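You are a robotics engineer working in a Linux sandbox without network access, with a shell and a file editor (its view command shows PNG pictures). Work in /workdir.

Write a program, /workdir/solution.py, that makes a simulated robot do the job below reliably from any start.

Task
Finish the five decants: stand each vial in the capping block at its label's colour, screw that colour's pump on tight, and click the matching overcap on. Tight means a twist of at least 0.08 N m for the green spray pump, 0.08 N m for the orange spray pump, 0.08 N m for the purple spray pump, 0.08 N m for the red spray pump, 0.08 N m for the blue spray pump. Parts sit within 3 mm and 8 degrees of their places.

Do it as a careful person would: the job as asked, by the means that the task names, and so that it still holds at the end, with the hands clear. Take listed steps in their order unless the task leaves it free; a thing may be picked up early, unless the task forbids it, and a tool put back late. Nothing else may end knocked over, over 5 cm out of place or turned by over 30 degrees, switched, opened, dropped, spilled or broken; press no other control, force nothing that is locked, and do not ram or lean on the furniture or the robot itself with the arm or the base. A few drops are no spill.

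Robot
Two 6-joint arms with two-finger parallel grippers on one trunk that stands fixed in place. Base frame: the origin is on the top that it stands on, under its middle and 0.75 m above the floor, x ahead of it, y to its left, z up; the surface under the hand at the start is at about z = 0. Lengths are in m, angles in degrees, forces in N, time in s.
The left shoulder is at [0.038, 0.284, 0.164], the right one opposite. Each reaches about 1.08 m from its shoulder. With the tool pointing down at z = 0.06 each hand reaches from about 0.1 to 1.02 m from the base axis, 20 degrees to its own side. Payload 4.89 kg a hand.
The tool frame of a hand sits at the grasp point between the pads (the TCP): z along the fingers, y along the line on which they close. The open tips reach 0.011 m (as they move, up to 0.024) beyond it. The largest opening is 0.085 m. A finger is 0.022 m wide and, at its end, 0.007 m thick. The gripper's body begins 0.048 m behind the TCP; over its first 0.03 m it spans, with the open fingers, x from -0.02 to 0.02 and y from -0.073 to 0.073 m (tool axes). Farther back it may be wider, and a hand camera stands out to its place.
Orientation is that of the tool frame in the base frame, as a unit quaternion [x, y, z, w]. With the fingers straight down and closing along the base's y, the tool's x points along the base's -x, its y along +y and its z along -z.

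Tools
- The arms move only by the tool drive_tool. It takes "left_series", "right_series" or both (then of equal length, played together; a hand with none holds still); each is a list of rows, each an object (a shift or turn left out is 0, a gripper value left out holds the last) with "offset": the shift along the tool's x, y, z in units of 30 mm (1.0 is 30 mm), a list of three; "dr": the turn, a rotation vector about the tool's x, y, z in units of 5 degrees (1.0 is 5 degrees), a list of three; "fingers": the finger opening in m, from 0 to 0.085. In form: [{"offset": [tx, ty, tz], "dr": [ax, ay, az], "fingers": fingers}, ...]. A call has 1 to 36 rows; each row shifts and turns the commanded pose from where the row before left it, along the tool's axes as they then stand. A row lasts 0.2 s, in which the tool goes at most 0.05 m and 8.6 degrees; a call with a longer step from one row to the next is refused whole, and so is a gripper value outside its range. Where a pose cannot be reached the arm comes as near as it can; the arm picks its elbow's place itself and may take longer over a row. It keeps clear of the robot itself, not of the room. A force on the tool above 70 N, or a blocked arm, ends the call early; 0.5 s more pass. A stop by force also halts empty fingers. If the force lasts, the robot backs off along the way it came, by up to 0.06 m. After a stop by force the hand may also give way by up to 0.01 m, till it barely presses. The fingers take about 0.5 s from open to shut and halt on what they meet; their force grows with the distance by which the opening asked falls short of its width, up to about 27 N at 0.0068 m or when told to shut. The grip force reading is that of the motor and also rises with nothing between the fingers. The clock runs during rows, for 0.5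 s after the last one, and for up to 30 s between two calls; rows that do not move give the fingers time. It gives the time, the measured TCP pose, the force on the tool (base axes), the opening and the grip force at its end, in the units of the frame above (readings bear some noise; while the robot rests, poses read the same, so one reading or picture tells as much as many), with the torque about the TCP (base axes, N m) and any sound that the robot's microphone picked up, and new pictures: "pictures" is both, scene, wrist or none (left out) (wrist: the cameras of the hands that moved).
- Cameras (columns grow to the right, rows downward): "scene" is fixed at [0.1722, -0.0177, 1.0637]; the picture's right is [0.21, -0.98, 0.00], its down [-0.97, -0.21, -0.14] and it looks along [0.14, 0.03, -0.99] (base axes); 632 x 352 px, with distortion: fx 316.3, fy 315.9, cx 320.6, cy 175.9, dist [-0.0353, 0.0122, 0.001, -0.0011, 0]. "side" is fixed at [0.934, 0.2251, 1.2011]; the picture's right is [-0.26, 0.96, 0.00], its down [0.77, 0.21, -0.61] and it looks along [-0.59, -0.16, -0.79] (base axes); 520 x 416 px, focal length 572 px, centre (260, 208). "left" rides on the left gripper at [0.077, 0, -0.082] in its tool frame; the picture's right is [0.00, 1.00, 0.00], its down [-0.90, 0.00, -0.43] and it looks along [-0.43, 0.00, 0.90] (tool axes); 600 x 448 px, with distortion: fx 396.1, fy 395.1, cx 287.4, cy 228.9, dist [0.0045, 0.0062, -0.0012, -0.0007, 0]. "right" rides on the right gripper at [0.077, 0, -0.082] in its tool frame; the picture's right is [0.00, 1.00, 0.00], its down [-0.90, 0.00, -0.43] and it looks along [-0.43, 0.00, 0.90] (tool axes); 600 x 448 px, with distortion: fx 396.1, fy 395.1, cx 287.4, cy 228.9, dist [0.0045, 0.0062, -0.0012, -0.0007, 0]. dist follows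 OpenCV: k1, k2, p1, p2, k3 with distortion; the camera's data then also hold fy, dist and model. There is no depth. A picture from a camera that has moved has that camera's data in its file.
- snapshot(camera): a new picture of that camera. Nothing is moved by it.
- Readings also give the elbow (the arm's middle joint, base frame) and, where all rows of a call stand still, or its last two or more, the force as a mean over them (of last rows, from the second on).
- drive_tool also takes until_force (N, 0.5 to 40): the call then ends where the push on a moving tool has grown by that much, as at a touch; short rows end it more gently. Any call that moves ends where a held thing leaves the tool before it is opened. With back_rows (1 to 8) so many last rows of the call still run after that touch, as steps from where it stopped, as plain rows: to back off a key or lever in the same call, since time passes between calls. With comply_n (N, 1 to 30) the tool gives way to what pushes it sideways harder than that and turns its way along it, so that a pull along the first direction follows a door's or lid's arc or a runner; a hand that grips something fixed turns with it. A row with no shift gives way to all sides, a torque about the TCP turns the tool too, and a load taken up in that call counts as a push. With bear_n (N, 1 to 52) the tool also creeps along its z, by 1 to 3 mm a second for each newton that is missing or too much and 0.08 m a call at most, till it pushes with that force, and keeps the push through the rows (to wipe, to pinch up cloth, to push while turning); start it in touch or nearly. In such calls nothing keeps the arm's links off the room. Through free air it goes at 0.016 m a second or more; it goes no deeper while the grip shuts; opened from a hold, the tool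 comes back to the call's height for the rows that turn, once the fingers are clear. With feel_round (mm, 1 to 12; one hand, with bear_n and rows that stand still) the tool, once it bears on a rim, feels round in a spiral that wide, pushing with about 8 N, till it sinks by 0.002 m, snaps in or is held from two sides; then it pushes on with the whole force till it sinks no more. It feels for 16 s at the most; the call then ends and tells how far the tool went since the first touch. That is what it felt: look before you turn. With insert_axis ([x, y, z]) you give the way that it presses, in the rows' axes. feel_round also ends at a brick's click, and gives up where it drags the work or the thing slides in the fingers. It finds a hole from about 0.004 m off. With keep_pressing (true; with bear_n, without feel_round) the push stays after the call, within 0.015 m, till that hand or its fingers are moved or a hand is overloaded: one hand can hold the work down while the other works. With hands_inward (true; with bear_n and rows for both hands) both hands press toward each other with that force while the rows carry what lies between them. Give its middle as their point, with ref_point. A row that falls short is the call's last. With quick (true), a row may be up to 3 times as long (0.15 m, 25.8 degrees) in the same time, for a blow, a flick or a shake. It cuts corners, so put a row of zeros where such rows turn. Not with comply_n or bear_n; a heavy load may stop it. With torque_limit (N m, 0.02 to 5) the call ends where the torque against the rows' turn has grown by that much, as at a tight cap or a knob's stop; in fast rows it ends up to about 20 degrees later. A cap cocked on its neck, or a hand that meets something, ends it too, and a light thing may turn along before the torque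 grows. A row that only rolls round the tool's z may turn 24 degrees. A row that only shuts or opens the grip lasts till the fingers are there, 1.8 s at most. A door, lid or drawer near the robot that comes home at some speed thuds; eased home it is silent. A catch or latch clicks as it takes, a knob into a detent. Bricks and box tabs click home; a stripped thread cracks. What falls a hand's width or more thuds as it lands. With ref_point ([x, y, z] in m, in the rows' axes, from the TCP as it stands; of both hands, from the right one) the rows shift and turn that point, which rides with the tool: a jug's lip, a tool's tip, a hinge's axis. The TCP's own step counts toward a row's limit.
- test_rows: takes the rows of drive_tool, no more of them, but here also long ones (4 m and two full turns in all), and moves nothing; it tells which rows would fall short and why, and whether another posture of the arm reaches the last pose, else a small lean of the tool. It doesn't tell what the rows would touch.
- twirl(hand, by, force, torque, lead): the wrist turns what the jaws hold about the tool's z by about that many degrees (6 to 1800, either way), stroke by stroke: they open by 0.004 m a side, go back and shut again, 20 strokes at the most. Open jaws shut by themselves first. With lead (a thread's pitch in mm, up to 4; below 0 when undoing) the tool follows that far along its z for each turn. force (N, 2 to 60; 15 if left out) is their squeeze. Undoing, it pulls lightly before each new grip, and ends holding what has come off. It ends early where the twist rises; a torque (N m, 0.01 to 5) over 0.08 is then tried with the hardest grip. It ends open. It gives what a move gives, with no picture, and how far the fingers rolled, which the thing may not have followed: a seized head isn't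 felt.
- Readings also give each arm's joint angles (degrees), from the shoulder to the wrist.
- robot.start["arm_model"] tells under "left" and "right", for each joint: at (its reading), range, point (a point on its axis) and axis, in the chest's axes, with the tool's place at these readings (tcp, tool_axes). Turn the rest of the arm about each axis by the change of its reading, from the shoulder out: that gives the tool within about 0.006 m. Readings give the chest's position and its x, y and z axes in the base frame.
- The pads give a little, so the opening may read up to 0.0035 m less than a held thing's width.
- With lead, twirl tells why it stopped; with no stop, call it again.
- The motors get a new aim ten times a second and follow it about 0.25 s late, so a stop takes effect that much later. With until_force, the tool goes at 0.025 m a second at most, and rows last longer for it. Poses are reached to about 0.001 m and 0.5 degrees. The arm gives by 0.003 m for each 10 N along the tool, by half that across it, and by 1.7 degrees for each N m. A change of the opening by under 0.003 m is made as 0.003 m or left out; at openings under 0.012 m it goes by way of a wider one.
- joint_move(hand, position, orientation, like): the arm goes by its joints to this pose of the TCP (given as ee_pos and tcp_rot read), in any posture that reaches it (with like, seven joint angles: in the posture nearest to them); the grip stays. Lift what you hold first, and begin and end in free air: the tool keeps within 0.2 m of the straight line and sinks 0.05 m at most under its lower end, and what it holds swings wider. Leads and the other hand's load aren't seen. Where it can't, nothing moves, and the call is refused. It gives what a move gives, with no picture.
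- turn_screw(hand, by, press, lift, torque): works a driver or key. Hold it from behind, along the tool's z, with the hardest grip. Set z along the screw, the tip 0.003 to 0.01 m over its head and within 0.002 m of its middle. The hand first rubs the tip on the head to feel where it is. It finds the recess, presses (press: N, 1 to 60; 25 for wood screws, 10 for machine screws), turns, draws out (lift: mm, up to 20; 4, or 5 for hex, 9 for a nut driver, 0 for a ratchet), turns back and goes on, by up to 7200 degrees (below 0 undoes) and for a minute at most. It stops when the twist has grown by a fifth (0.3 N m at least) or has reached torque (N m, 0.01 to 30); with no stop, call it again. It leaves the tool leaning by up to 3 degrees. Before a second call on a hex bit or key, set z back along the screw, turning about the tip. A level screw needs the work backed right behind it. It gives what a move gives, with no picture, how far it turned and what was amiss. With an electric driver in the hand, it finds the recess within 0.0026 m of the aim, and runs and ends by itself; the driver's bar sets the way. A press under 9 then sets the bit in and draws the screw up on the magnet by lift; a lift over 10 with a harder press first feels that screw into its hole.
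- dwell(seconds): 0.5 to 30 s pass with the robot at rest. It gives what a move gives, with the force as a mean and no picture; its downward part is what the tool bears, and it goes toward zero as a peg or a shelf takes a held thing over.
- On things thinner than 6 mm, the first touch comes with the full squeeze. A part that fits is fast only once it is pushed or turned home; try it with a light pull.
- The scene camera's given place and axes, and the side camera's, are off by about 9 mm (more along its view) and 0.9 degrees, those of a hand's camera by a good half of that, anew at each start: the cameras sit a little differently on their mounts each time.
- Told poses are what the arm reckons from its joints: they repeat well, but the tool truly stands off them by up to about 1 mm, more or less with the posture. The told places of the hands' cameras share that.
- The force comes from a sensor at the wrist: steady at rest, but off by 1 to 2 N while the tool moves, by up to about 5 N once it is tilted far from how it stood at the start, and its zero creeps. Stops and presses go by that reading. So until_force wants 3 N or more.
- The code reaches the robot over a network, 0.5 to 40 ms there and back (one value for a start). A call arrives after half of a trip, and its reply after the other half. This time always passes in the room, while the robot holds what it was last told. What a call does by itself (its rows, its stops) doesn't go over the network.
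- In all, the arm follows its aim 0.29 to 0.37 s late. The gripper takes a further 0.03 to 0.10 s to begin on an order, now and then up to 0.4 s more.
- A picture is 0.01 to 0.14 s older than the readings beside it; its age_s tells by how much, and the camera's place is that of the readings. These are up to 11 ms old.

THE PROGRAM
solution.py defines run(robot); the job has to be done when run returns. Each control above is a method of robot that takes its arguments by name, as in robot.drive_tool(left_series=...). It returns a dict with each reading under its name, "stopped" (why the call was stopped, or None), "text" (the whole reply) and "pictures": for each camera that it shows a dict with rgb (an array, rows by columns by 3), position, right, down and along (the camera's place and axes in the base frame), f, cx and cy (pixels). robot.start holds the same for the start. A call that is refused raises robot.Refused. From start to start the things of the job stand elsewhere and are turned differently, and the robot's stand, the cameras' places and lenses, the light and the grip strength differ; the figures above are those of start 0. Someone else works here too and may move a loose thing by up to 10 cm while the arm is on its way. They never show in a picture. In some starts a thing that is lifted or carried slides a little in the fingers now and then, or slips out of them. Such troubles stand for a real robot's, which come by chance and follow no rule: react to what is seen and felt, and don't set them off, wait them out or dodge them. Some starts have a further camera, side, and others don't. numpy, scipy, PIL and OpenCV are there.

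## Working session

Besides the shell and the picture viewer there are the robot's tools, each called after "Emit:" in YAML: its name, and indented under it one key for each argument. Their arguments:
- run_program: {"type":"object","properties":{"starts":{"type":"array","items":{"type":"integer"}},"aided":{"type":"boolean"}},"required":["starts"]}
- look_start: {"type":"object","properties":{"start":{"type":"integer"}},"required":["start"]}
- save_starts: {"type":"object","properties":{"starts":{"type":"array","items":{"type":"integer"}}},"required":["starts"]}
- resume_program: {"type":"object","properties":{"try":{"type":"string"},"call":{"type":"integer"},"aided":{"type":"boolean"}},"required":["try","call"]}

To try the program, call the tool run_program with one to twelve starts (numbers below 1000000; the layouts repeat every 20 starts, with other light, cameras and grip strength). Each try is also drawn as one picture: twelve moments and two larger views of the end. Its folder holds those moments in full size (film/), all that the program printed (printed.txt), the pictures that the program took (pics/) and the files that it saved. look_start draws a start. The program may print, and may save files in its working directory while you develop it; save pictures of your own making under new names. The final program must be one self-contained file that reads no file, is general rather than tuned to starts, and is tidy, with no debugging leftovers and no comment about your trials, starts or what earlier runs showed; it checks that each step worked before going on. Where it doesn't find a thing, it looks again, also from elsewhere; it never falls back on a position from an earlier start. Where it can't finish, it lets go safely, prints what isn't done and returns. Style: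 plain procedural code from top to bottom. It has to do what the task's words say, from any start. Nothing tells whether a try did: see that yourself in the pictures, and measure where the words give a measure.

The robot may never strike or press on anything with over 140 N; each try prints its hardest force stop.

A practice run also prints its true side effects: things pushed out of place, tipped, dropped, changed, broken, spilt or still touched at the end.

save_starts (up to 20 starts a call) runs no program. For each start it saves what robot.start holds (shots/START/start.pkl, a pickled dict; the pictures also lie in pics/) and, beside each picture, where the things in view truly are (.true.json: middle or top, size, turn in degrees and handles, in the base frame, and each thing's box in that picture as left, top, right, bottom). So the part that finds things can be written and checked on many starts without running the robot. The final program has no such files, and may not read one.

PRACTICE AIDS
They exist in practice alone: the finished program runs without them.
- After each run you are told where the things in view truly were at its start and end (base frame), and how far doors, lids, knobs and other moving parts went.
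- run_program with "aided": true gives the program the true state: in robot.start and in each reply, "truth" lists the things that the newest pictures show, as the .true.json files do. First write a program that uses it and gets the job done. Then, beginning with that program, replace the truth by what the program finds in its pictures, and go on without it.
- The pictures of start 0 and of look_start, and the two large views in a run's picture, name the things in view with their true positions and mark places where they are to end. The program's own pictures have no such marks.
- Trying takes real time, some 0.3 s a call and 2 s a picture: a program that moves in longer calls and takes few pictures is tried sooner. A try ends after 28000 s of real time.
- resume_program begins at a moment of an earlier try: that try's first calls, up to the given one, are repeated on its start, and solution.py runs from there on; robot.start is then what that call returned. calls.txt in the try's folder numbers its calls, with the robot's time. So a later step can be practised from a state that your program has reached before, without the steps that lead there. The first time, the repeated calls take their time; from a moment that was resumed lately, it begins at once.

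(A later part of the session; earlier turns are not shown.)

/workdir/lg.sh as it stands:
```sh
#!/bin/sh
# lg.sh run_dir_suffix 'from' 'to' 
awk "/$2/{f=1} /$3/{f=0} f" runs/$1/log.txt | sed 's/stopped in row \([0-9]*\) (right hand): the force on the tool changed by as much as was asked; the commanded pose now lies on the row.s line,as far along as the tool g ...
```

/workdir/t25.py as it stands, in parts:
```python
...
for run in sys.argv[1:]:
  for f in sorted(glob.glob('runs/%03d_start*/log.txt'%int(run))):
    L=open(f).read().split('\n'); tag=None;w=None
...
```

Emit:
run_program:
  starts: [100,101,102,103,104,105,106,107,108,109,110,111]

```text
start 100: the program ran to its end; ended at 819 s after 643 calls; force stops 0; side effects: none; picture: runs/027_start100/film.png
truly, at the start (base frame, m): capping block middle [0.195, 0.111, 0.016], turned 119.0 degrees; citrus decant vial middle [0.28, 0.434, 0.034], turned -89.0 degrees; amber decant vial middle [0.233, 0.352, 0.034], turned -89.0 degrees; violet decant vial middle [0.281, 0.326, 0.034], turned -89.0 degrees; cedar decant vial middle [0.281, 0.38, 0.034], turned -89.0 degrees; marine decant vial middle [0.232, 0.406, 0.034], turned -89.0 degrees; green spray pump middle [0.285, -0.113, 0.036], turned -94.0 degrees; green overcap middle [0.233, -0.147, 0.034], turned -94.0 degrees; orange spray pump middle [0.28, -0.187, 0.036], turned -94.0 degrees; orange overcap middle [0.24, -0.036, 0.034], turned -94.0 degrees; purple spray pump middle [0.289, -0.039, 0.036], turned -94.0 degrees; purple overcap middle [0.23, -0.184, 0.034], turned -94.0 degrees; red spray pump middle [0.282, -0.15, 0.036], turned -94.0 degrees; red overcap middle [0.237, -0.073, 0.034], turned -94.0 degrees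; blue spray pump middle [0.287, -0.076, 0.036], turned -94.0 degrees; blue overcap middle [0.235, -0.11, 0.034], turned -94.0 degrees
truly, at the end (base frame, m): capping block middle [0.195, 0.111, 0.016], turned 119.0 degrees; citrus decant vial middle [0.237, 0.036, 0.04], turned -152.0 degrees; amber decant vial middle [0.216, 0.074, 0.04], turned -63.0 degrees; violet decant vial middle [0.195, 0.111, 0.04], turned 29.0 degrees; cedar decant vial middle [0.174, 0.148, 0.04], turned 27.0 degrees; marine decant vial middle [0.153, 0.186, 0.04], turned -63.0 degrees; green spray pump middle [0.237, 0.036, 0.056], turned -26.0 degrees; green overcap middle [0.237, 0.036, 0.073], turned 24.0 degrees; orange spray pump middle [0.216, 0.074, 0.056], turned 36.0 degrees; orange overcap middle [0.216, 0.074, 0.073], turned -65.0 degrees; purple spray pump middle [0.195, 0.111, 0.056], turned -23.0 degrees; purple overcap middle [0.195, 0.111, 0.073], turned 82.0 degrees; red spray pump middle [0.174, 0.148, 0.056], turned -33.0 degrees; red overcap middle [0.174, 0.148, 0.073], turned -72.0 degrees; blue spray pump middle [0.153, 0.186, 0.056], turned -50.0 degrees; blue overcap middle [0.153, 0.186, 0.073], turned -63.0 degrees
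All five decants are finished.

start 101: the program ran to its end; ended at 785 s after 632 calls; force stops 0; side effects: none; picture: runs/027_start101/film.png
truly, at the start (base frame, m): capping block middle [0.193, 0.03, 0.016], turned -28.0 degrees; citrus decant vial middle [0.316, 0.367, 0.034], turned -90.0 degrees; amber decant vial middle [0.269, 0.286, 0.034], turned -90.0 degrees; violet decant vial middle [0.317, 0.259, 0.034], turned -90.0 degrees; cedar decant vial middle [0.317, 0.313, 0.034], turned -90.0 degrees; marine decant vial middle [0.269, 0.34, 0.034], turned -90.0 degrees; green spray pump middle [0.256, -0.161, 0.036], turned -90.0 degrees; green overcap middle [0.206, -0.198, 0.034], turned -90.0 degrees; orange spray pump middle [0.256, -0.235, 0.036], turned -90.0 degrees; orange overcap middle [0.206, -0.087, 0.034], turned -90.0 degrees; purple spray pump middle [0.256, -0.087, 0.036], turned -90.0 degrees; purple overcap middle [0.206, -0.235, 0.034], turned -90.0 degrees; red spray pump middle [0.256, -0.198, 0.036], turned -90.0 degrees; red overcap middle [0.206, -0.124, 0.034], turned -90.0 degrees; blue spray pump middle [0.256, -0.124, 0.036], turned -90.0 degrees; blue overcap middle [0.206, -0.161, 0.034], turned -90.0 degrees
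truly, at the end (base frame, m): capping block middle [0.194, 0.03, 0.016], turned -29.0 degrees; citrus decant vial middle [0.118, 0.071, 0.04], turned -121.0 degrees; amber decant vial middle [0.156, 0.05, 0.04], turned 149.0 degrees; violet decant vial middle [0.193, 0.03, 0.04], turned -121.0 degrees; cedar decant vial middle [0.231, 0.009, 0.04], turned -121.0 degrees; marine decant vial middle [0.269, -0.011, 0.04], turned 149.0 degrees; green spray pump middle [0.118, 0.071, 0.056], turned -66.0 degrees; green overcap middle [0.118, 0.071, 0.073], turned 17.0 degrees; orange spray pump middle [0.156, 0.05, 0.056], turned 70.0 degrees; orange overcap middle [0.156, 0.05, 0.073], turned -82.0 degrees; purple spray pump middle [0.193, 0.03, 0.056], turned -81.0 degrees; purple overcap middle [0.193, 0.03, 0.073], turned 75.0 degrees; red spray pump middle [0.231, 0.009, 0.056], turned 35.0 degrees; red overcap middle [0.231, 0.009, 0.074], turned -85.0 degrees; blue spray pump middle [0.269, -0.011, 0.056], turned -71.0 degrees; blue overcap middle [0.269, -0.011, 0.073], turned -73.0 degrees
All five decants are finished.

start 102: the program ran to its end; ended at 788 s after 634 calls; force stops 0; side effects: none; picture: runs/027_start102/film.png
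truly, at the start (base frame, m): capping block middle [0.236, 0.089, 0.016], turned -102.0 degrees; citrus decant vial middle [0.252, 0.357, 0.034], turned -108.0 degrees; amber decant vial middle [0.181, 0.295, 0.034], turned -108.0 degrees; violet decant vial middle [0.218, 0.255, 0.034], turned -108.0 degrees; cedar decant vial middle [0.235, 0.306, 0.034], turned -108.0 degrees; marine decant vial middle [0.198, 0.347, 0.034], turned -108.0 degrees; green spray pump middle [0.305, -0.161, 0.036], turned -85.0 degrees; green overcap middle [0.259, -0.202, 0.034], turned -85.0 degrees; orange spray pump middle [0.311, -0.235, 0.036], turned -85.0 degrees; orange overcap middle [0.25, -0.092, 0.034], turned -85.0 degrees; purple spray pump middle [0.299, -0.088, 0.036], turned -85.0 degrees; purple overcap middle [0.262, -0.239, 0.034], turned -85.0 degrees; red spray pump middle [0.308, -0.198, 0.036], turned -85.0 degrees; red overcap middle [0.253, -0.128, 0.034], turned -85.0 degrees; blue spray pump middle [0.302, -0.124, 0.036], turned -85.0 degrees; blue overcap middle [0.256, -0.165, 0.034], turned -85.0 degrees
truly, at the end (base frame, m): capping block middle [0.236, 0.089, 0.016], turned -102.0 degrees; citrus decant vial middle [0.254, 0.173, 0.04], turned -104.0 degrees; amber decant vial middle [0.245, 0.131, 0.04], turned -105.0 degrees; violet decant vial middle [0.236, 0.089, 0.04], turned -104.0 degrees; cedar decant vial middle [0.227, 0.047, 0.04], turned -105.0 degrees; marine decant vial middle [0.218, 0.005, 0.04], turned -105.0 degrees; green spray pump middle [0.254, 0.173, 0.056], turned -33.0 degrees; green overcap middle [0.254, 0.173, 0.073], turned 33.0 degrees; orange overcap middle [0.245, 0.131, 0.073], turned -92.0 degrees; purple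 spray pump middle [0.236, 0.089, 0.056], turned 3.0 degrees; purple overcap middle [0.236, 0.089, 0.073], turned 68.0 degrees; red spray pump middle [0.227, 0.047, 0.056], turned -15.0 degrees; red overcap middle [0.227, 0.047, 0.073], turned -112.0 degrees; blue spray pump middle [0.218, 0.005, 0.056], turned -46.0 degrees; blue overcap middle [0.218, 0.005, 0.073], turned -72.0 degrees; test tube middle [0.396, 0.167, 0.082], turned 90.0 degrees
All five decants are finished.

start 103: the program ran to its end; ended at 779 s after 633 calls; force stops 0; side effects: none; picture: runs/027_start103/film.png
truly, at the start (base frame, m): capping block middle [0.232, 0.091, 0.016], turned -97.0 degrees; citrus decant vial middle [0.331, 0.363, 0.034], turned -94.0 degrees; amber decant vial middle [0.278, 0.285, 0.034], turned -94.0 degrees; violet decant vial middle [0.324, 0.255, 0.034], turned -94.0 degrees; cedar decant vial middle [0.328, 0.309, 0.034], turned -94.0 degrees; marine decant vial middle [0.198, 0.294, 0.028], turned 63.0 degrees; green spray pump middle [0.28, -0.139, 0.036], turned -74.0 degrees; green overcap middle [0.242, -0.189, 0.034], turned -74.0 degrees; orange spray pump middle [0.3, -0.211, 0.036], turned -74.0 degrees; orange overcap middle [0.211, -0.082, 0.034], turned -74.0 degrees; purple spray pump middle [0.259, -0.068, 0.036], turned -74.0 degrees; purple overcap middle [0.252, -0.224, 0.034], turned -74.0 degrees; red spray pump middle [0.29, -0.175, 0.036], turned -74.0 degrees; red overcap middle [0.221, -0.118, 0.034], turned -74.0 degrees; blue spray pump middle [0.269, -0.104, 0.036], turned -74.0 degrees; blue overcap middle [0.232, -0.153, 0.034], turned -74.0 degrees
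truly, at the end (base frame, m): capping block middle [0.232, 0.088, 0.016], turned -98.0 degrees; citrus decant vial middle [0.244, 0.174, 0.04], turned -101.0 degrees; amber decant vial middle [0.238, 0.131, 0.04], turned -101.0 degrees; violet decant vial middle [0.232, 0.088, 0.04], turned -11.0 degrees; cedar decant vial middle [0.226, 0.046, 0.04], turned -11.0 degrees; marine decant vial middle [0.22, 0.003, 0.04], turned 80.0 degrees; green spray pump middle [0.244, 0.174, 0.056], turned -74.0 degrees; green overcap middle [0.244, 0.174, 0.074], turned 46.0 degrees; orange spray pump middle [0.238, 0.131, 0.056], turned 72.0 degrees; orange overcap middle [0.238, 0.131, 0.073], turned -82.0 degrees; purple spray pump middle [0.232, 0.088, 0.056], turned -75.0 degrees; purple overcap middle [0.232, 0.088, 0.073], turned 75.0 degrees; red spray pump middle [0.226, 0.046, 0.056], turned -14.0 degrees; red overcap middle [0.226, 0.046, 0.074], turned -82.0 degrees; blue spray pump middle [0.22, 0.003, 0.056], turned -76.0 degrees; blue overcap middle [0.22, 0.003, 0.073], turned -54.0 degrees
All five decants are finished.

start 104: the program ran to its end; ended at 770 s after 642 calls; force stops 0; side effects: none; picture: runs/027_start104/film.png
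truly, at the start (base frame, m): capping block middle [0.202, 0.043, 0.016], turned -148.0 degrees; citrus decant vial middle [0.309, 0.393, 0.028], turned -170.0 degrees; amber decant vial middle [0.197, 0.267, 0.034], turned -96.0 degrees; violet decant vial middle [0.242, 0.235, 0.034], turned -96.0 degrees; cedar decant vial middle [0.248, 0.289, 0.034], turned -96.0 degrees; marine decant vial middle [0.203, 0.321, 0.034], turned -96.0 degrees; green spray pump middle [0.259, -0.159, 0.036], turned -92.0 degrees; green overcap middle [0.208, -0.195, 0.034], turned -92.0 degrees; orange spray pump middle [0.256, -0.233, 0.036], turned -92.0 degrees; orange overcap middle [0.211, -0.084, 0.034], turned -92.0 degrees; purple spray pump middle [0.261, -0.085, 0.036], turned -92.0 degrees; purple overcap middle [0.206, -0.232, 0.034], turned -92.0 degrees; red spray pump middle [0.258, -0.196, 0.036], turned -92.0 degrees; red overcap middle [0.21, -0.121, 0.034], turned -92.0 degrees; blue spray pump middle [0.26, -0.122, 0.036], turned -92.0 degrees; blue overcap middle [0.209, -0.158, 0.034], turned -92.0 degrees
truly, at the end (base frame, m): capping block middle [0.202, 0.043, 0.016], turned -148.0 degrees; citrus decant vial middle [0.275, 0.088, 0.04], turned 119.0 degrees; amber decant vial middle [0.239, 0.065, 0.04], turned -151.0 degrees; violet decant vial middle [0.202, 0.043, 0.04], turned -151.0 degrees; cedar decant vial middle [0.165, 0.02, 0.04], turned -149.0 degrees; marine decant vial middle [0.129, -0.003, 0.04], turned -151.0 degrees; green spray pump middle [0.275, 0.088, 0.056], turned -66.0 degrees; green overcap middle [0.275, 0.088, 0.073], turned 22.0 degrees; orange spray pump middle [0.239, 0.065, 0.056], turned 65.0 degrees; orange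 overcap middle [0.239, 0.065, 0.073], turned -90.0 degrees; purple spray pump middle [0.202, 0.043, 0.056], turned -81.0 degrees; purple overcap middle [0.202, 0.043, 0.073], turned 65.0 degrees; red spray pump middle [0.165, 0.02, 0.056], turned 30.0 degrees; red overcap middle [0.165, 0.02, 0.073], turned -94.0 degrees; blue spray pump middle [0.129, -0.003, 0.056], turned -88.0 degrees; blue overcap middle [0.129, -0.003, 0.073], turned -81.0 degrees
All five decants are finished.

start 105: the program ran to its end; ended at 840 s after 640 calls; force stops 0; side effects: none; picture: runs/027_start105/film.png
truly, at the start (base frame, m): capping block middle [0.215, 0.059, 0.016], turned 157.0 degrees; citrus decant vial middle [0.266, 0.37, 0.034], turned -65.0 degrees; amber decant vial middle [0.258, 0.276, 0.034], turned -65.0 degrees; violet decant vial middle [0.313, 0.272, 0.034], turned -65.0 degrees; cedar decant vial middle [0.29, 0.321, 0.034], turned -65.0 degrees; marine decant vial middle [0.235, 0.325, 0.034], turned -65.0 degrees; green spray pump middle [0.253, -0.146, 0.036], turned -82.0 degrees; green overcap middle [0.209, -0.189, 0.034], turned -82.0 degrees; orange spray pump middle [0.263, -0.219, 0.036], turned -82.0 degrees; orange overcap middle [0.194, -0.079, 0.034], turned -82.0 degrees; purple spray pump middle [0.243, -0.072, 0.036], turned -82.0 degrees; purple overcap middle [0.214, -0.226, 0.034], turned -82.0 degrees; red spray pump middle [0.258, -0.182, 0.036], turned -82.0 degrees; red overcap middle [0.199, -0.116, 0.034], turned -82.0 degrees; blue spray pump middle [0.248, -0.109, 0.036], turned -82.0 degrees; blue overcap middle [0.204, -0.152, 0.034], turned -82.0 degrees
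truly, at the end (base frame, m): capping block middle [0.215, 0.058, 0.016], turned 158.0 degrees; citrus decant vial middle [0.294, 0.025, 0.04], turned 155.0 degrees; amber decant vial middle [0.255, 0.042, 0.04], turned -115.0 degrees; violet decant vial middle [0.215, 0.058, 0.04], turned -115.0 degrees; cedar decant vial middle [0.175, 0.075, 0.04], turned -115.0 degrees; marine decant vial middle [0.135, 0.091, 0.04], turned -115.0 degrees; green spray pump middle [0.294, 0.025, 0.056], turned -96.0 degrees; green overcap middle [0.294, 0.025, 0.073], turned 0.0 degrees; orange spray pump middle [0.255, 0.042, 0.056], turned 70.0 degrees; orange overcap middle [0.255, 0.042, 0.074], turned -66.0 degrees; purple spray pump middle [0.215, 0.058, 0.056], turned -75.0 degrees; purple overcap middle [0.215, 0.058, 0.073], turned 41.0 degrees; red spray pump middle [0.175, 0.075, 0.056], turned 31.0 degrees; red overcap middle [0.175, 0.075, 0.073], turned -66.0 degrees; blue spray pump middle [0.135, 0.091, 0.056], turned -75.0 degrees; blue overcap middle [0.135, 0.091, 0.073], turned -91.0 degrees
All five decants are finished.

start 106: the program ran to its end; ended at 900 s after 658 calls; force stops 0; side effects: none; picture: runs/027_start106/film.png
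truly, at the start (base frame, m): capping block middle [0.204, 0.115, 0.016], turned 66.0 degrees; citrus decant vial middle [0.281, 0.393, 0.034], turned -100.0 degrees; amber decant vial middle [0.219, 0.322, 0.034], turned -100.0 degrees; violet decant vial middle [0.262, 0.287, 0.034], turned -100.0 degrees; cedar decant vial middle [0.271, 0.34, 0.034], turned -100.0 degrees; marine decant vial middle [0.229, 0.375, 0.034], turned -100.0 degrees; green spray pump middle [0.284, -0.11, 0.036], turned -90.0 degrees; green overcap middle [0.235, -0.147, 0.034], turned -90.0 degrees; orange spray pump middle [0.285, -0.184, 0.036], turned -90.0 degrees; orange overcap middle [0.234, -0.036, 0.034], turned -90.0 degrees; purple spray pump middle [0.284, -0.036, 0.036], turned -90.0 degrees; purple overcap middle [0.235, -0.184, 0.034], turned -90.0 degrees; red spray pump middle [0.285, -0.147, 0.036], turned -90.0 degrees; red overcap middle [0.234, -0.073, 0.034], turned -90.0 degrees; blue spray pump middle [0.284, -0.073, 0.036], turned -90.0 degrees; blue overcap middle [0.234, -0.11, 0.034], turned -90.0 degrees
truly, at the end (base frame, m): capping block middle [0.205, 0.115, 0.016], turned 65.0 degrees; citrus decant vial middle [0.169, 0.037, 0.04], turned -118.0 degrees; amber decant vial middle [0.187, 0.076, 0.04], turned -117.0 degrees; violet decant vial middle [0.206, 0.115, 0.04], turned -25.0 degrees; cedar decant vial middle [0.223, 0.154, 0.04], turned -26.0 degrees; marine decant vial middle [0.241, 0.193, 0.04], turned -117.0 degrees; green spray pump middle [0.169, 0.037, 0.056], turned -37.0 degrees; green overcap middle [0.169, 0.037, 0.073], turned 27.0 degrees; orange spray pump middle [0.187, 0.076, 0.056], turned 57.0 degrees; orange overcap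 middle [0.187, 0.076, 0.073], turned -97.0 degrees; purple spray pump middle [0.206, 0.115, 0.056], turned -28.0 degrees; purple overcap middle [0.206, 0.115, 0.073], turned 25.0 degrees; red spray pump middle [0.223, 0.154, 0.056], turned -33.0 degrees; red overcap middle [0.223, 0.154, 0.073], turned -100.0 degrees; blue spray pump middle [0.241, 0.193, 0.056], turned -46.0 degrees; blue overcap middle [0.241, 0.193, 0.073], turned -87.0 degrees
All five decants are finished.

start 107: the program ran to its end; ended at 784 s after 628 calls; force stops 0; side effects: none; picture: runs/027_start107/film.png
truly, at the start (base frame, m): capping block middle [0.21, 0.045, 0.016], turned 22.0 degrees; citrus decant vial middle [0.294, 0.371, 0.034], turned -71.0 degrees; amber decant vial middle [0.275, 0.278, 0.034], turned -71.0 degrees; violet decant vial middle [0.33, 0.269, 0.034], turned -71.0 degrees; cedar decant vial middle [0.312, 0.32, 0.034], turned -71.0 degrees; marine decant vial middle [0.257, 0.329, 0.034], turned -71.0 degrees; green spray pump middle [0.287, -0.153, 0.036], turned -101.0 degrees; green overcap middle [0.231, -0.18, 0.034], turned -101.0 degrees; orange spray pump middle [0.273, -0.226, 0.036], turned -101.0 degrees; orange overcap middle [0.253, -0.071, 0.034], turned -101.0 degrees; purple spray pump middle [0.302, -0.081, 0.036], turned -101.0 degrees; purple overcap middle [0.224, -0.216, 0.034], turned -101.0 degrees; red spray pump middle [0.28, -0.189, 0.036], turned -101.0 degrees; red overcap middle [0.245, -0.107, 0.034], turned -101.0 degrees; blue spray pump middle [0.294, -0.117, 0.036], turned -101.0 degrees; blue overcap middle [0.238, -0.143, 0.034], turned -101.0 degrees
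truly, at the end (base frame, m): capping block middle [0.21, 0.045, 0.016], turned 22.0 degrees; citrus decant vial middle [0.131, 0.012, 0.04], turned -160.0 degrees; amber decant vial middle [0.17, 0.028, 0.04], turned -71.0 degrees; violet decant vial middle [0.21, 0.045, 0.04], turned -71.0 degrees; cedar decant vial middle [0.25, 0.061, 0.04], turned -71.0 degrees; marine decant vial middle [0.29, 0.077, 0.04], turned -160.0 degrees; green spray pump middle [0.131, 0.012, 0.056], turned -86.0 degrees; green overcap middle [0.131, 0.012, 0.073], turned 11.0 degrees; orange spray pump middle [0.17, 0.028, 0.056], turned 41.0 degrees; orange overcap middle [0.17, 0.028, 0.073], turned -108.0 degrees; purple spray pump middle [0.21, 0.045, 0.056], turned -85.0 degrees; purple overcap middle [0.21, 0.045, 0.073], turned 35.0 degrees; red spray pump middle [0.25, 0.061, 0.056], turned 14.0 degrees; red overcap middle [0.25, 0.061, 0.073], turned -109.0 degrees; blue spray pump middle [0.29, 0.077, 0.056], turned -104.0 degrees; blue overcap middle [0.29, 0.077, 0.073], turned -107.0 degrees
All five decants are finished.

start 108: the program ran to its end; ended at 782 s after 633 calls; force stops 0; side effects: none; picture: runs/027_start108/film.png
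truly, at the start (base frame, m): capping block middle [0.197, 0.156, 0.016], turned -160.0 degrees; citrus decant vial middle [0.28, 0.428, 0.034], turned -71.0 degrees; amber decant vial middle [0.261, 0.336, 0.034], turned -71.0 degrees; violet decant vial middle [0.316, 0.326, 0.034], turned -71.0 degrees; cedar decant vial middle [0.298, 0.377, 0.034], turned -71.0 degrees; marine decant vial middle [0.244, 0.387, 0.034], turned -71.0 degrees; green spray pump middle [0.26, -0.038, 0.036], turned -100.0 degrees; green overcap middle [0.204, -0.065, 0.034], turned -100.0 degrees; orange spray pump middle [0.246, -0.111, 0.036], turned -100.0 degrees; orange overcap middle [0.224, 0.044, 0.034], turned -100.0 degrees; purple spray pump middle [0.273, 0.035, 0.036], turned -100.0 degrees; purple overcap middle [0.197, -0.102, 0.034], turned -100.0 degrees; red spray pump middle [0.253, -0.074, 0.036], turned -100.0 degrees; red overcap middle [0.217, 0.007, 0.034], turned -100.0 degrees; blue spray pump middle [0.266, -0.002, 0.036], turned -100.0 degrees; blue overcap middle [0.21, -0.029, 0.034], turned -100.0 degrees
truly, at the end (base frame, m): capping block middle [0.197, 0.155, 0.016], turned -161.0 degrees; citrus decant vial middle [0.278, 0.183, 0.04], turned -163.0 degrees; amber decant vial middle [0.238, 0.169, 0.04], turned -73.0 degrees; violet decant vial middle [0.197, 0.155, 0.04], turned -73.0 degrees; cedar decant vial middle [0.156, 0.141, 0.04], turned -73.0 degrees; marine decant vial middle [0.115, 0.126, 0.04], turned -162.0 degrees; green spray pump middle [0.278, 0.183, 0.056], turned -91.0 degrees; green overcap middle [0.278, 0.183, 0.073], turned -6.0 degrees; orange spray pump middle [0.238, 0.169, 0.056], turned 42.0 degrees; orange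 overcap middle [0.238, 0.169, 0.073], turned -105.0 degrees; purple spray pump middle [0.197, 0.155, 0.056], turned -100.0 degrees; purple overcap middle [0.197, 0.155, 0.073], turned 52.0 degrees; red spray pump middle [0.156, 0.141, 0.056], turned 8.0 degrees; red overcap middle [0.156, 0.141, 0.073], turned -113.0 degrees; blue spray pump middle [0.115, 0.126, 0.056], turned -103.0 degrees; blue overcap middle [0.116, 0.126, 0.074], turned -114.0 degrees
All five decants are finished.

start 109: the program ran to its end; ended at 1235 s after 936 calls; force stops 0; side effects: spilled 3 ml or g; something was spilt; picture: runs/027_start109/film.png
truly, at the start (base frame, m): capping block middle [0.249, 0.062, 0.016], turned 121.0 degrees; citrus decant vial middle [0.292, 0.339, 0.034], turned -83.0 degrees; amber decant vial middle [0.254, 0.253, 0.034], turned -83.0 degrees; violet decant vial middle [0.305, 0.232, 0.034], turned -83.0 degrees; cedar decant vial middle [0.298, 0.285, 0.034], turned -83.0 degrees; marine decant vial middle [0.247, 0.306, 0.034], turned -83.0 degrees; green spray pump middle [0.274, -0.157, 0.036], turned -87.0 degrees; green overcap middle [0.226, -0.197, 0.034], turned -87.0 degrees; orange spray pump middle [0.277, -0.231, 0.036], turned -87.0 degrees; orange overcap middle [0.22, -0.086, 0.034], turned -87.0 degrees; purple spray pump middle [0.27, -0.083, 0.036], turned -87.0 degrees; purple overcap middle [0.228, -0.234, 0.034], turned -87.0 degrees; red spray pump middle [0.276, -0.194, 0.036], turned -87.0 degrees; red overcap middle [0.222, -0.123, 0.034], turned -87.0 degrees; blue spray pump middle [0.272, -0.12, 0.036], turned -87.0 degrees; blue overcap middle [0.224, -0.16, 0.034], turned -87.0 degrees
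truly, at the end (base frame, m): capping block middle [0.247, 0.063, 0.016], turned 120.0 degrees; citrus decant vial middle [0.334, 0.345, 0.018], turned -83.0 degrees; amber decant vial middle [0.268, 0.026, 0.04], turned -63.0 degrees; violet decant vial middle [0.247, 0.064, 0.04], turned 28.0 degrees; cedar decant vial middle [0.225, 0.101, 0.04], turned 27.0 degrees; marine decant vial middle [0.203, 0.138, 0.04], turned -63.0 degrees; green spray pump middle [0.274, -0.157, 0.036], turned -87.0 degrees; green overcap middle [0.226, -0.197, 0.034], turned -87.0 degrees; orange spray pump middle [0.268, 0.026, 0.056], turned 85.0 degrees; orange overcap middle [0.268, 0.026, 0.073], turned -77.0 degrees; purple spray pump middle [0.247, 0.064, 0.056], turned -83.0 degrees; purple overcap middle [0.247, 0.064, 0.073], turned 94.0 degrees; red spray pump middle [0.225, 0.101, 0.056], turned 40.0 degrees; red overcap middle [0.225, 0.101, 0.073], turned -64.0 degrees; blue spray pump middle [0.203, 0.138, 0.056], turned -84.0 degrees; blue overcap middle [0.203, 0.138, 0.073], turned -48.0 degrees
green vial: the hand did not get through: stopped in row 5 (right hand): the held thing left the tool; the commanded pose is now the measured one
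green vial: it does not show in its place
green vial: it does not show in its place
green vial: it does not show in its place
green vial: it does not show in its place
Not done: green vial, green pump, green overcap

start 110: the program ran to its end; ended at 753 s after 728 calls; force stops 0; side effects: none; picture: runs/027_start110/film.png
truly, at the start (base frame, m): capping block middle [0.247, 0.015, 0.016], turned -127.0 degrees; citrus decant vial middle [0.218, 0.313, 0.034], turned -72.0 degrees; amber decant vial middle [0.198, 0.221, 0.034], turned -72.0 degrees; violet decant vial middle [0.252, 0.21, 0.034], turned -72.0 degrees; cedar decant vial middle [0.235, 0.261, 0.034], turned -72.0 degrees; marine decant vial middle [0.181, 0.272, 0.034], turned -72.0 degrees; green spray pump middle [0.259, -0.214, 0.036], turned -92.0 degrees; green overcap middle [0.208, -0.249, 0.034], turned -92.0 degrees; orange spray pump middle [0.256, -0.288, 0.036], turned -92.0 degrees; orange overcap middle [0.212, -0.138, 0.034], turned -92.0 degrees; purple spray pump middle [0.262, -0.14, 0.036], turned -92.0 degrees; purple overcap middle [0.206, -0.286, 0.034], turned -92.0 degrees; red spray pump middle [0.258, -0.251, 0.036], turned -92.0 degrees; red overcap middle [0.21, -0.175, 0.034], turned -92.0 degrees; blue spray pump middle [0.26, -0.177, 0.036], turned -92.0 degrees; blue overcap middle [0.209, -0.212, 0.034], turned -92.0 degrees
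truly, at the end (base frame, m): capping block middle [0.247, 0.015, 0.016], turned -127.0 degrees; citrus decant vial middle [0.299, 0.084, 0.04], turned 140.0 degrees; amber decant vial middle [0.273, 0.05, 0.04], turned -40.0 degrees; violet decant vial middle [0.247, 0.015, 0.04], turned -40.0 degrees; cedar decant vial middle [0.221, -0.019, 0.04], turned -39.0 degrees; marine decant vial middle [0.196, -0.054, 0.04], turned -130.0 degrees; green spray pump middle [0.299, 0.084, 0.056], turned -122.0 degrees; green overcap middle [0.299, 0.084, 0.073], turned -31.0 degrees; orange spray pump middle [0.273, 0.05, 0.056], turned 39.0 degrees; orange overcap middle [0.273, 0.05, 0.073], turned -112.0 degrees; purple spray pump middle [0.247, 0.015, 0.056], turned -93.0 degrees; purple overcap middle [0.247, 0.015, 0.073], turned -58.0 degrees; red spray pump middle [0.221, -0.019, 0.056], turned 23.0 degrees; red overcap middle [0.221, -0.019, 0.073], turned -99.0 degrees; blue spray pump middle [0.196, -0.054, 0.056], turned -91.0 degrees; blue overcap middle [0.196, -0.054, 0.073], turned -89.0 degrees
All five decants are finished.

start 111: the program ran to its end; ended at 849 s after 643 calls; force stops 0; side effects: none; picture: runs/027_start111/film.png
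truly, at the start (base frame, m): capping block middle [0.198, 0.081, 0.016], turned 108.0 degrees; citrus decant vial middle [0.268, 0.368, 0.034], turned -106.0 degrees; amber decant vial middle [0.2, 0.303, 0.034], turned -106.0 degrees; violet decant vial middle [0.239, 0.264, 0.034], turned -106.0 degrees; cedar decant vial middle [0.254, 0.316, 0.034], turned -106.0 degrees; marine decant vial middle [0.215, 0.355, 0.034], turned -106.0 degrees; green spray pump middle [0.255, -0.147, 0.036], turned -81.0 degrees; green overcap middle [0.211, -0.191, 0.034], turned -81.0 degrees; orange spray pump middle [0.266, -0.22, 0.036], turned -81.0 degrees; orange overcap middle [0.194, -0.081, 0.034], turned -81.0 degrees; purple spray pump middle [0.243, -0.074, 0.036], turned -81.0 degrees; purple overcap middle [0.216, -0.228, 0.034], turned -81.0 degrees; red spray pump middle [0.26, -0.183, 0.036], turned -81.0 degrees; red overcap middle [0.2, -0.118, 0.034], turned -81.0 degrees; blue spray pump middle [0.249, -0.11, 0.036], turned -81.0 degrees; blue overcap middle [0.205, -0.154, 0.034], turned -81.0 degrees
truly, at the end (base frame, m): capping block middle [0.198, 0.081, 0.016], turned 108.0 degrees; citrus decant vial middle [0.225, 0.0, 0.04], turned -164.0 degrees; amber decant vial middle [0.211, 0.041, 0.04], turned -74.0 degrees; violet decant vial middle [0.198, 0.081, 0.04], turned -74.0 degrees; cedar decant vial middle [0.184, 0.122, 0.04], turned 16.0 degrees; marine decant vial middle [0.171, 0.163, 0.04], turned -74.0 degrees; green spray pump middle [0.225, 0.0, 0.056], turned 2.0 degrees; green overcap middle [0.225, 0.0, 0.073], turned 31.0 degrees; orange spray pump middle [0.211, 0.041, 0.056], turned 69.0 degrees; orange overcap middle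 [0.211, 0.041, 0.073], turned -72.0 degrees; purple spray pump middle [0.198, 0.081, 0.056], turned 3.0 degrees; purple overcap middle [0.198, 0.081, 0.073], turned 72.0 degrees; red spray pump middle [0.184, 0.122, 0.056], turned -32.0 degrees; red overcap middle [0.184, 0.122, 0.073], turned -56.0 degrees; blue spray pump middle [0.171, 0.163, 0.056], turned -57.0 degrees; blue overcap middle [0.171, 0.163, 0.073], turned -60.0 degrees
All five decants are finished.
```

```bash
cd /workdir; ./lg.sh 027_start109 '===== vial green' '===== vial orange' 260 | grep -v ' test ' | head -50; python rep.py 27 | cut -c1-420
```

```text
   >> ===== vial green
#68 94s drive  [292.2,335.8,105.7] yaw=277.5 z=[-1.6,14.7] F=[0.2,0.1,1.1] Tz=0.0 w=34.1  
#69 pic hover vial green
   >> standing vial green [291.3 338.6   6. ] moved [-0.4 -0.1 -0. ] s 0.82 L 0.94
#70 95s drive  [292.2,335.8,105.9] yaw=278.5 z=[-1.9,14.7] F=[0.2,-0.4,1.1] Tz=0.0 w=34.1  
#71 98s drive {'until_force': 5} [291.3,335.6,55.6] yaw=278.5 z=[-1.9,14.7] F=[0.4,-0.2,1.4] Tz=0.01 w=34.1  
#72 100s drive  [291.3,335.6,55.9] yaw=278.5 z=[-1.9,14.7] F=[0.2,-0.3,1.6] Tz=0.0 w=20.9  
#73 pic held vial green
   >> standing vial green [290.7 338.3   6. ] moved [-0.6 -0.3 -0. ] s 0.79 L 0.90
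   >> grasp [ 0.2  0.5 -0.2]
#74 101s drive  [291.3,335.5,83.9] yaw=278.5 z=[-1.9,14.7] F=[1.0,0.1,-0.6] Tz=0.01 w=20.9  
#78 103s drive  [291.5,335.4,163.7] yaw=278.9 z=[-2.4,14.3] F=[-0.4,0.0,0.3] Tz=-0.04 w=0.0 stopped in row 5 (right hand): the held thing left the tool; the commanded pose is now the measured one 
   >> TROUBLE the hand did not get through: stopped in row 5 (right hand): the held thing left the tool; the commanded pose is now the measured one
#79 104s drive  [291.5,335.4,163.7] yaw=278.9 z=[-2.4,14.3] F=[-0.2,0.2,0.3] Tz=-0.03 w=10.1  
#80 105s drive  [291.3,335.1,189.3] yaw=278.9 z=[-2.4,14.3] F=[0.2,-0.3,0.0] Tz=-0.03 w=10.1  
#81 106s drive  [291.4,335.2,189.2] yaw=278.9 z=[-2.4,14.3] F=[0.3,-0.1,-0.1] Tz=-0.02 w=10.1  
#83 109s drive  [322.7,267.3,187.0] yaw=315.1 z=[-21.4,21.5] F=[-0.4,0.1,0.3] Tz=-0.03 w=85.2  
#84 pic survey
#86 112s drive  [254.7,238.9,187.2] yaw=270.0 z=[0.3,30.4] F=[1.0,0.2,0.1] Tz=0.05 w=85.2  
#87 pic survey
#89 115s drive  [186.5,267.7,187.0] yaw=225.1 z=[21.4,21.4] F=[1.1,0.3,1.4] Tz=0.03 w=85.2  
#90 pic survey
   >> cand vial orange [254.4 252.4   6. ] lean 0 s 0.79 True L 0.54
   >> cand vial orange [254.4 252.3   6. ] lean 0 s 0.79 True L 0.54
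   >> cand vial purple [305.2 231.9   6. ] lean 0 s 0.64 True L 0.71
   >> cand vial purple [305.3 231.9   6. ] lean 0 s 0.64 True L 0.71
   >> cand vial red [298.6 285.3   6. ] lean 0 s 0.79 True L 0.62
   >> cand vial red [298.6 285.3   6. ] lean 0 s 0.79 True L 0.62
   >> cand vial red [298.6 285.3   6. ] lean 0 s 0.80 True L 0.62
   >> cand vial blue [247.6 305.7   6. ] lean 0 s 0.76 True L 0.77
   >> cand vial blue [247.7 305.7   6. ] lean 0 s 0.76 True L 0.77
   >> cand vial blue [247.7 305.7   6. ] lean 0 s 0.76 True L 0.77
   >> cand vial green [243.3 708.8  12. ] lean 0 s 0.32 True L -0.63
#100 127s drive  [186.4,223.3,186.2] yaw=225.1 z=[21.4,21.4] F=[1.0,1.1,1.1] Tz=-0.02 w=85.2  
#101 pic survey
#103 130s drive  [254.6,195.1,186.9] yaw=270.0 z=[0.2,30.5] F=[0.2,-0.3,0.7] Tz=-0.01 w=85.2  
#104 pic survey
#106 133s drive  [323.2,223.5,186.3] yaw=315.1 z=[-21.2,21.6] F=[-0.8,-0.8,0.2] Tz=-0.08 w=85.2  
#107 pic survey
   >> cand vial orange [254.4 251.9   5.9] lean 1 s 0.84 True L 0.54
   >> cand vial orange [254.3 251.9   5.9] lean 1 s 0.84 True L 0.54
   >> cand vial purple [305.4 231.5   6. ] lean 1 s 0.81 True L 0.85
   >> cand vial purple [305.4 231.4   6. ] lean 1 s 0.80 True L 0.85
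   >> cand vial purple [305.6 231.3   6. ] lean 1 s 0.79 True L 0.84
   >> cand vial red [298.5 285.1   5.9] lean 0 s 0.82 True L 0.62
   >> cand vial red [298.5 285.1   5.9] lean 0 s 0.82 True L 0.62
   >> cand vial red [404.3 468.5  12. ] lean 0 s 0.25 True L -0.07
   >> cand vial blue [247.7 305.7   5.9] lean 0 s 0.82 True L 0.83
   >> cand vial blue [247.7 305.7   5.9] lean 0 s 0.82 True L 0.83
   >> cand vial green [248.4 791.9  -0. ] lean 0 s 0.40 True L -0.56
## runs/027_start100
 Vg: h22 FEEL h2 | Vo: SLID [ -0. -0.2 -10.7] 3.1 [0.63 1.27 1.2 ] h20 FEEL h1 | Vp: h0 | Vr: h-0 | Vb: h-0
 Pg: h-1 r3:0.13 t359 | Po: h-0 r4:0.15 t362 | Pp: h4 FEEL h-2 r4:0.16 t358 | Pr: h-0 r4:0.15 t366 | Pb: h4 FEEL h-2 r3:0.14 t364
 Og: h0 | Oo: sta(s0.68,L0.20) h10 | Op: h10 top5.1 FEEL | Or: h1 | Ob: h10 <real time 903 cpu 60>
## runs/027_start101
 Vg: h0 | Vo: h2 | Vp: h-0 | Vr: SLID [ 0. -0.3 -2.4] 1.2 [1.2 1.2 1.2] h0 | Vb: h0
 Pg: h-1 r5:0.13 t368 | Po: h4 FEEL h-1 r3:0.14 t357 | Pp: h-0 r3:0.14 t355 | Pr: h-1 r3:0.14 t358 | Pb: h4 FEEL h-1 r2:0.14 t358
 Og: h10 | Oo: h10 | Op: h10 | Or: h1 | Ob: h1 <real time 871 cpu 56>
## runs/027_start102
 Vg: h0 | Vo: SLID [-0. 0.1 -1.7] 0.1 [1.2 1.08 1.08] h1 | Vp: h-0 | Vr: h-0 | Vb: h0
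 Pg: h-0 r5:0.13 t366 | Po: h4 FEEL h-2 r4:0.13 t365 | Pp: h4 FEEL h-1 r3:0.13 t359 | Pr: h-0 r3:0.14 t360 | Pb: h0 r3:0.13 t358
 Og: h10 | Oo: h10 | Op: SLID [-0. 0.3 1.7] 0.3 [1.25 1.13 1.13] h10 | Or: h10 | Ob: h9 top0.7 <real time 843 cpu 55>
## runs/027_start103
 Vg: h18 FEEL h-0 | Vo: h20 FEEL h-0 | Vp: h0 | Vr: h0 | Vb: h19 FEEL h0 B[-1.2, -3.0, -0.3, -0.8]
 Pg: h-1 r3:0.14 t358 | Po: h-0 r3:0.14 t358 | Pp: h-0 r3:0.14 t358 | Pr: h-0 r2:0.14 t353 | Pb: h-0 r3:0.14 t358
 Og: h0 top0.6 | Oo: h0 | Op: h8 top0.7 | Or: h1 top0.7 | Ob: h1 top0.5 <real time 850 cpu 58>
## runs/027_start104
 Vg: h-0 | Vo: h1 | Vp: h20 FEEL h0 | Vr: h0 | Vb: h-0
 Pg: h-0 r7:0.13 t371 | Po: h-0 r3:0.15 t362 | Pp: h-1 r3:0.15 t357 | Pr: h5 FEEL h-1 r5:0.15 t368 | Pb: h-0 r5:0.14 t365
 Og: h10 | Oo: h1 | Op: h11 | Or: h10 top10.7 FEEL | Ob: h10 <real time 787 cpu 59>
## runs/027_start105
 Vg: SLID [ -0. -0.2 -15.5] 1.2 [0.35 1.19 1.19] h1 | Vo: h-0 | Vp: h-0 | Vr: h19 FEEL h0 | Vb: h0
 Pg: h4 FEEL h-2 r5:0.13 t368 | Po: h-1 r3:0.13 t358 | Pp: h4 FEEL h-1 r3:0.13 t355 | Pr: h5 FEEL h-1 r4:0.14 t366 | Pb: h-0 r3:0.13 t359
 Og: h10 | Oo: h0 | Op: h10 | Or: h10 | Ob: h10 <real time 1014 cpu 57>
## runs/027_start106
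 Vg: h-0 | Vo: h-0 | Vp: h-0 | Vr: h18 FEEL h-1 | Vb: h18 FEEL h-0
 Pg: h5 FEEL h-1 r3:0.13 t352 | Po: h4 FEEL h-1 r5:0.13 t367 | Pp: h4 FEEL h-1 r4:0.13 t366 | Pr: h4 FEEL h-2 r6:0.14 t371 | Pb: h4 FEEL h-2 r3:0.14 t355
 Og: h11 | Oo: h11 top0.7 | Op: h11 top10.2 FEEL top10.5 FEEL top0.7 | Or: h1 top0.5 | Ob: h1 top0.3 <real time 874 cpu 61>
## runs/027_start107
 Vg: h0 | Vo: h-0 | Vp: h0 | Vr: h-0 | Vb: h0
 Pg: h-1 r3:0.13 t359 | Po: h4 FEEL h-1 r3:0.16 t360 | Pp: h0 r3:0.13 t356 | Pr: h-0 r3:0.13 t359 | Pb: h-0 r3:0.14 t358
 Og: h0 | Oo: h10 | Op: h10 top0.7 | Or: h-0 top-0.3 | Ob: h10 <real time 806 cpu 59>
## runs/027_start108
 Vg: h8 FEEL h-0 B[-0.2, -1.4, 0.1, -0.5] | Vo: h0 | Vp: h0 | Vr: h0 | Vb: h0
 Pg: h0 r4:0.14 t360 | Po: h-0 r4:0.13 t359 | Pp: h4 FEEL h-0 r2:0.13 t347 | Pr: h-0 r4:0.16 t359 | Pb: h0 r3:0.13 t357
 Og: h11 | Oo: h10 | Op: h11 | Or: h10 | Ob: h1 <real time 819 cpu 59>
## runs/027_start109
 Vg: LEFT(#78 103s drive  [291.5,335.4,163.7] yaw=278.9 z=[-2.4,14.3] ) LEFT(   >> TROUBLE the hand did not get through: stopped in row 5) <TROUBLE the hand did not get through: stopped in row 5 (right hand): the held thing left the tool; the commanded pose is now the measured one> tint 0.19 <TROUBLE it does not show in its place> tint 0.20 <TROUBLE it does not show in its place> tint 0.19 <TROUBLE it does not show i
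## runs/027_start110
 Vg: h0 | Vo: h8 | Vp: h-0 | Vr: h-0 | Vb: h-0
 Pg: h0 r2:0.14 t356 | Po: h-0 r3:0.14 t359 | Pp: h-1 r2:0.13 t358 | Pr: h0 r4:0.15 t359 | Pb: h-0 r3:0.13 t355
 Og: h10 | Oo: h10 | Op: sta(s0.43,L0.37) h11 | Or: h10 | Ob: h10 <real time 816 cpu 60>
## runs/027_start111
 Vg: h-0 | Vo: h0 | Vp: h0 | Vr: h0 | Vb: h0
 Pg: h5 FEEL h-2 r4:0.13 t363 | Po: h5 FEEL h-1 r2:0.13 t357 | Pp: h5 FEEL h-1 r4:0.14 t363 | Pr: h4 FEEL h-2 r5:0.14 t367 | Pb: h4 FEEL h-2 r3:0.13 t362
 Og: h1 | Oo: h11 | Op: h1 | Or: h10 | Ob: h11 <real time 930 cpu 55>
```

```bash
cd /workdir; for f in runs/01[5-9]_*/log.txt runs/02[0-7]_*/log.txt; do awk -v f=$f '/=====/{c=$3" "$4} />> grip/{g=$0} />> SLID/{print f, c, g} /left the tool/ && /^#/{print f,c,"LEFT",substr($0,1,110)}' $f; done | sed 's/runs\///; s/\/log.txt//; s/  */ /g' | awk '{k=$1$2$3; n[k]++; if(n[k]<=1 || /LEFT/) print}'
```

```text
019_start10 pump green >> grip [ 0. -0.1 2. ] [ 1.7 -0.4 0. ] s 0.89 0.90
019_start10 pump orange >> grip [0. 0.3 1.8] [ 0.2 -1.7 0. ] s 0.80 0.57
019_start17 vial blue >> grip [-0. -0.1 -2.3] [0.1 1.2 0. ] s 0.43 0.89
019_start19 pump orange >> grip [-0. 0. 1.7] [-0.4 -0. -0. ] s 0.62 0.70
019_start6 vial green >> grip [ 0. 0. -16.4] [0.1 8.3 0. ] s 0.50 0.82
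019_start6 vial orange >> grip [-0. 0.1 -3.2] [-0.1 0.5 -0. ] s 0.46 0.79
019_start6 vial purple >> grip [0. 0.1 1.8] [0. 4.3 0. ] s 0.64 0.54
022_start34 pump blue >> grip [-0. 0.2 1.9] [-0.2 -0.7 -0. ] s 0.93 0.93
024_start41 vial green >> grip [ 0. -0. -12.3] [-0.2 -2.1 -0.1] s 0.57 0.79
024_start41 vial blue >> grip [ 0. -0.3 3.4] [ 0.1 16.8 -0. ] s 0.46 0.68
024_start41 pump purple >> grip [-0. 0.2 1.8] [ 0.2 0.2 -0. ] s 0.82 0.83
024_start44 vial blue >> grip [ -0. -0. -19.7] [ 0. 11.1 0.1] s 0.50 0.93
024_start44 pump green >> grip [-0. -0.2 1.6] [ 0.2 -0.8 0. ] s 0.93 0.93
024_start44 pump purple >> grip [-0. 0.2 2. ] [-0.6 -1. -0. ] s 0.90 0.89
024_start46 vial orange >> grip [ 0. -0.3 6.7] [ 0.2 21.5 -0.2] s 0.68 0.86
024_start47 vial green >> grip [ -0. -0.2 -12. ] [-0.1 10.5 -0.1] s 0.57 0.89
024_start47 vial blue >> grip [ -0. 0.2 -11.7] [0.1 1.9 0.1] s 0.61 0.86
024_start49 vial red >> grip [0. 0. 2.8] [ 0.3 9.2 -0. ] s 0.71 0.86
024_start51 vial red >> grip [ 0. -0. -3.3] [ 0.1 18.5 -0. ] s 0.54 0.82
024_start51 pump orange >> grip [-0. 0.4 2.1] [-1.1 -1. -0. ] s 0.86 0.74
024_start51 pump blue >> grip [ 0. -0.1 2.1] [-0.6 -0.6 -0. ] s 0.88 0.88
027_start100 vial orange >> grip [ -0. -0.2 -10.7] 3.1 [0.63 1.27 1.2 ]
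027_start101 vial red >> grip [ 0. -0.3 -2.4] 1.2 [1.2 1.2 1.2]
027_start102 vial orange >> grip [-0. 0.1 -1.7] 0.1 [1.2 1.08 1.08]
027_start102 overcap purple >> grip [-0. 0.3 1.7] 0.3 [1.25 1.13 1.13]
027_start105 vial green >> grip [ -0. -0.2 -15.5] 1.2 [0.35 1.19 1.19]
027_start109 vial green LEFT #78 103s drive [291.5,335.4,163.7] yaw=278.9 z=[-2.4,14.3] F=[-0.4,0.0,0.3] Tz=-0.04 w=0.0 stopped in row 5 (
027_start109 overcap blue >> grip [-0. 0.1 1.7] 0.6 [1.16 1.07 1.07]
```

```bash
cd /workdir; python off.py 3 0.7 - 27.109:69 27.109:73 27.109:84 27.109:87 27.109:90 27.109:107 2>&1 | tail -3
```

```text
(no output)
```

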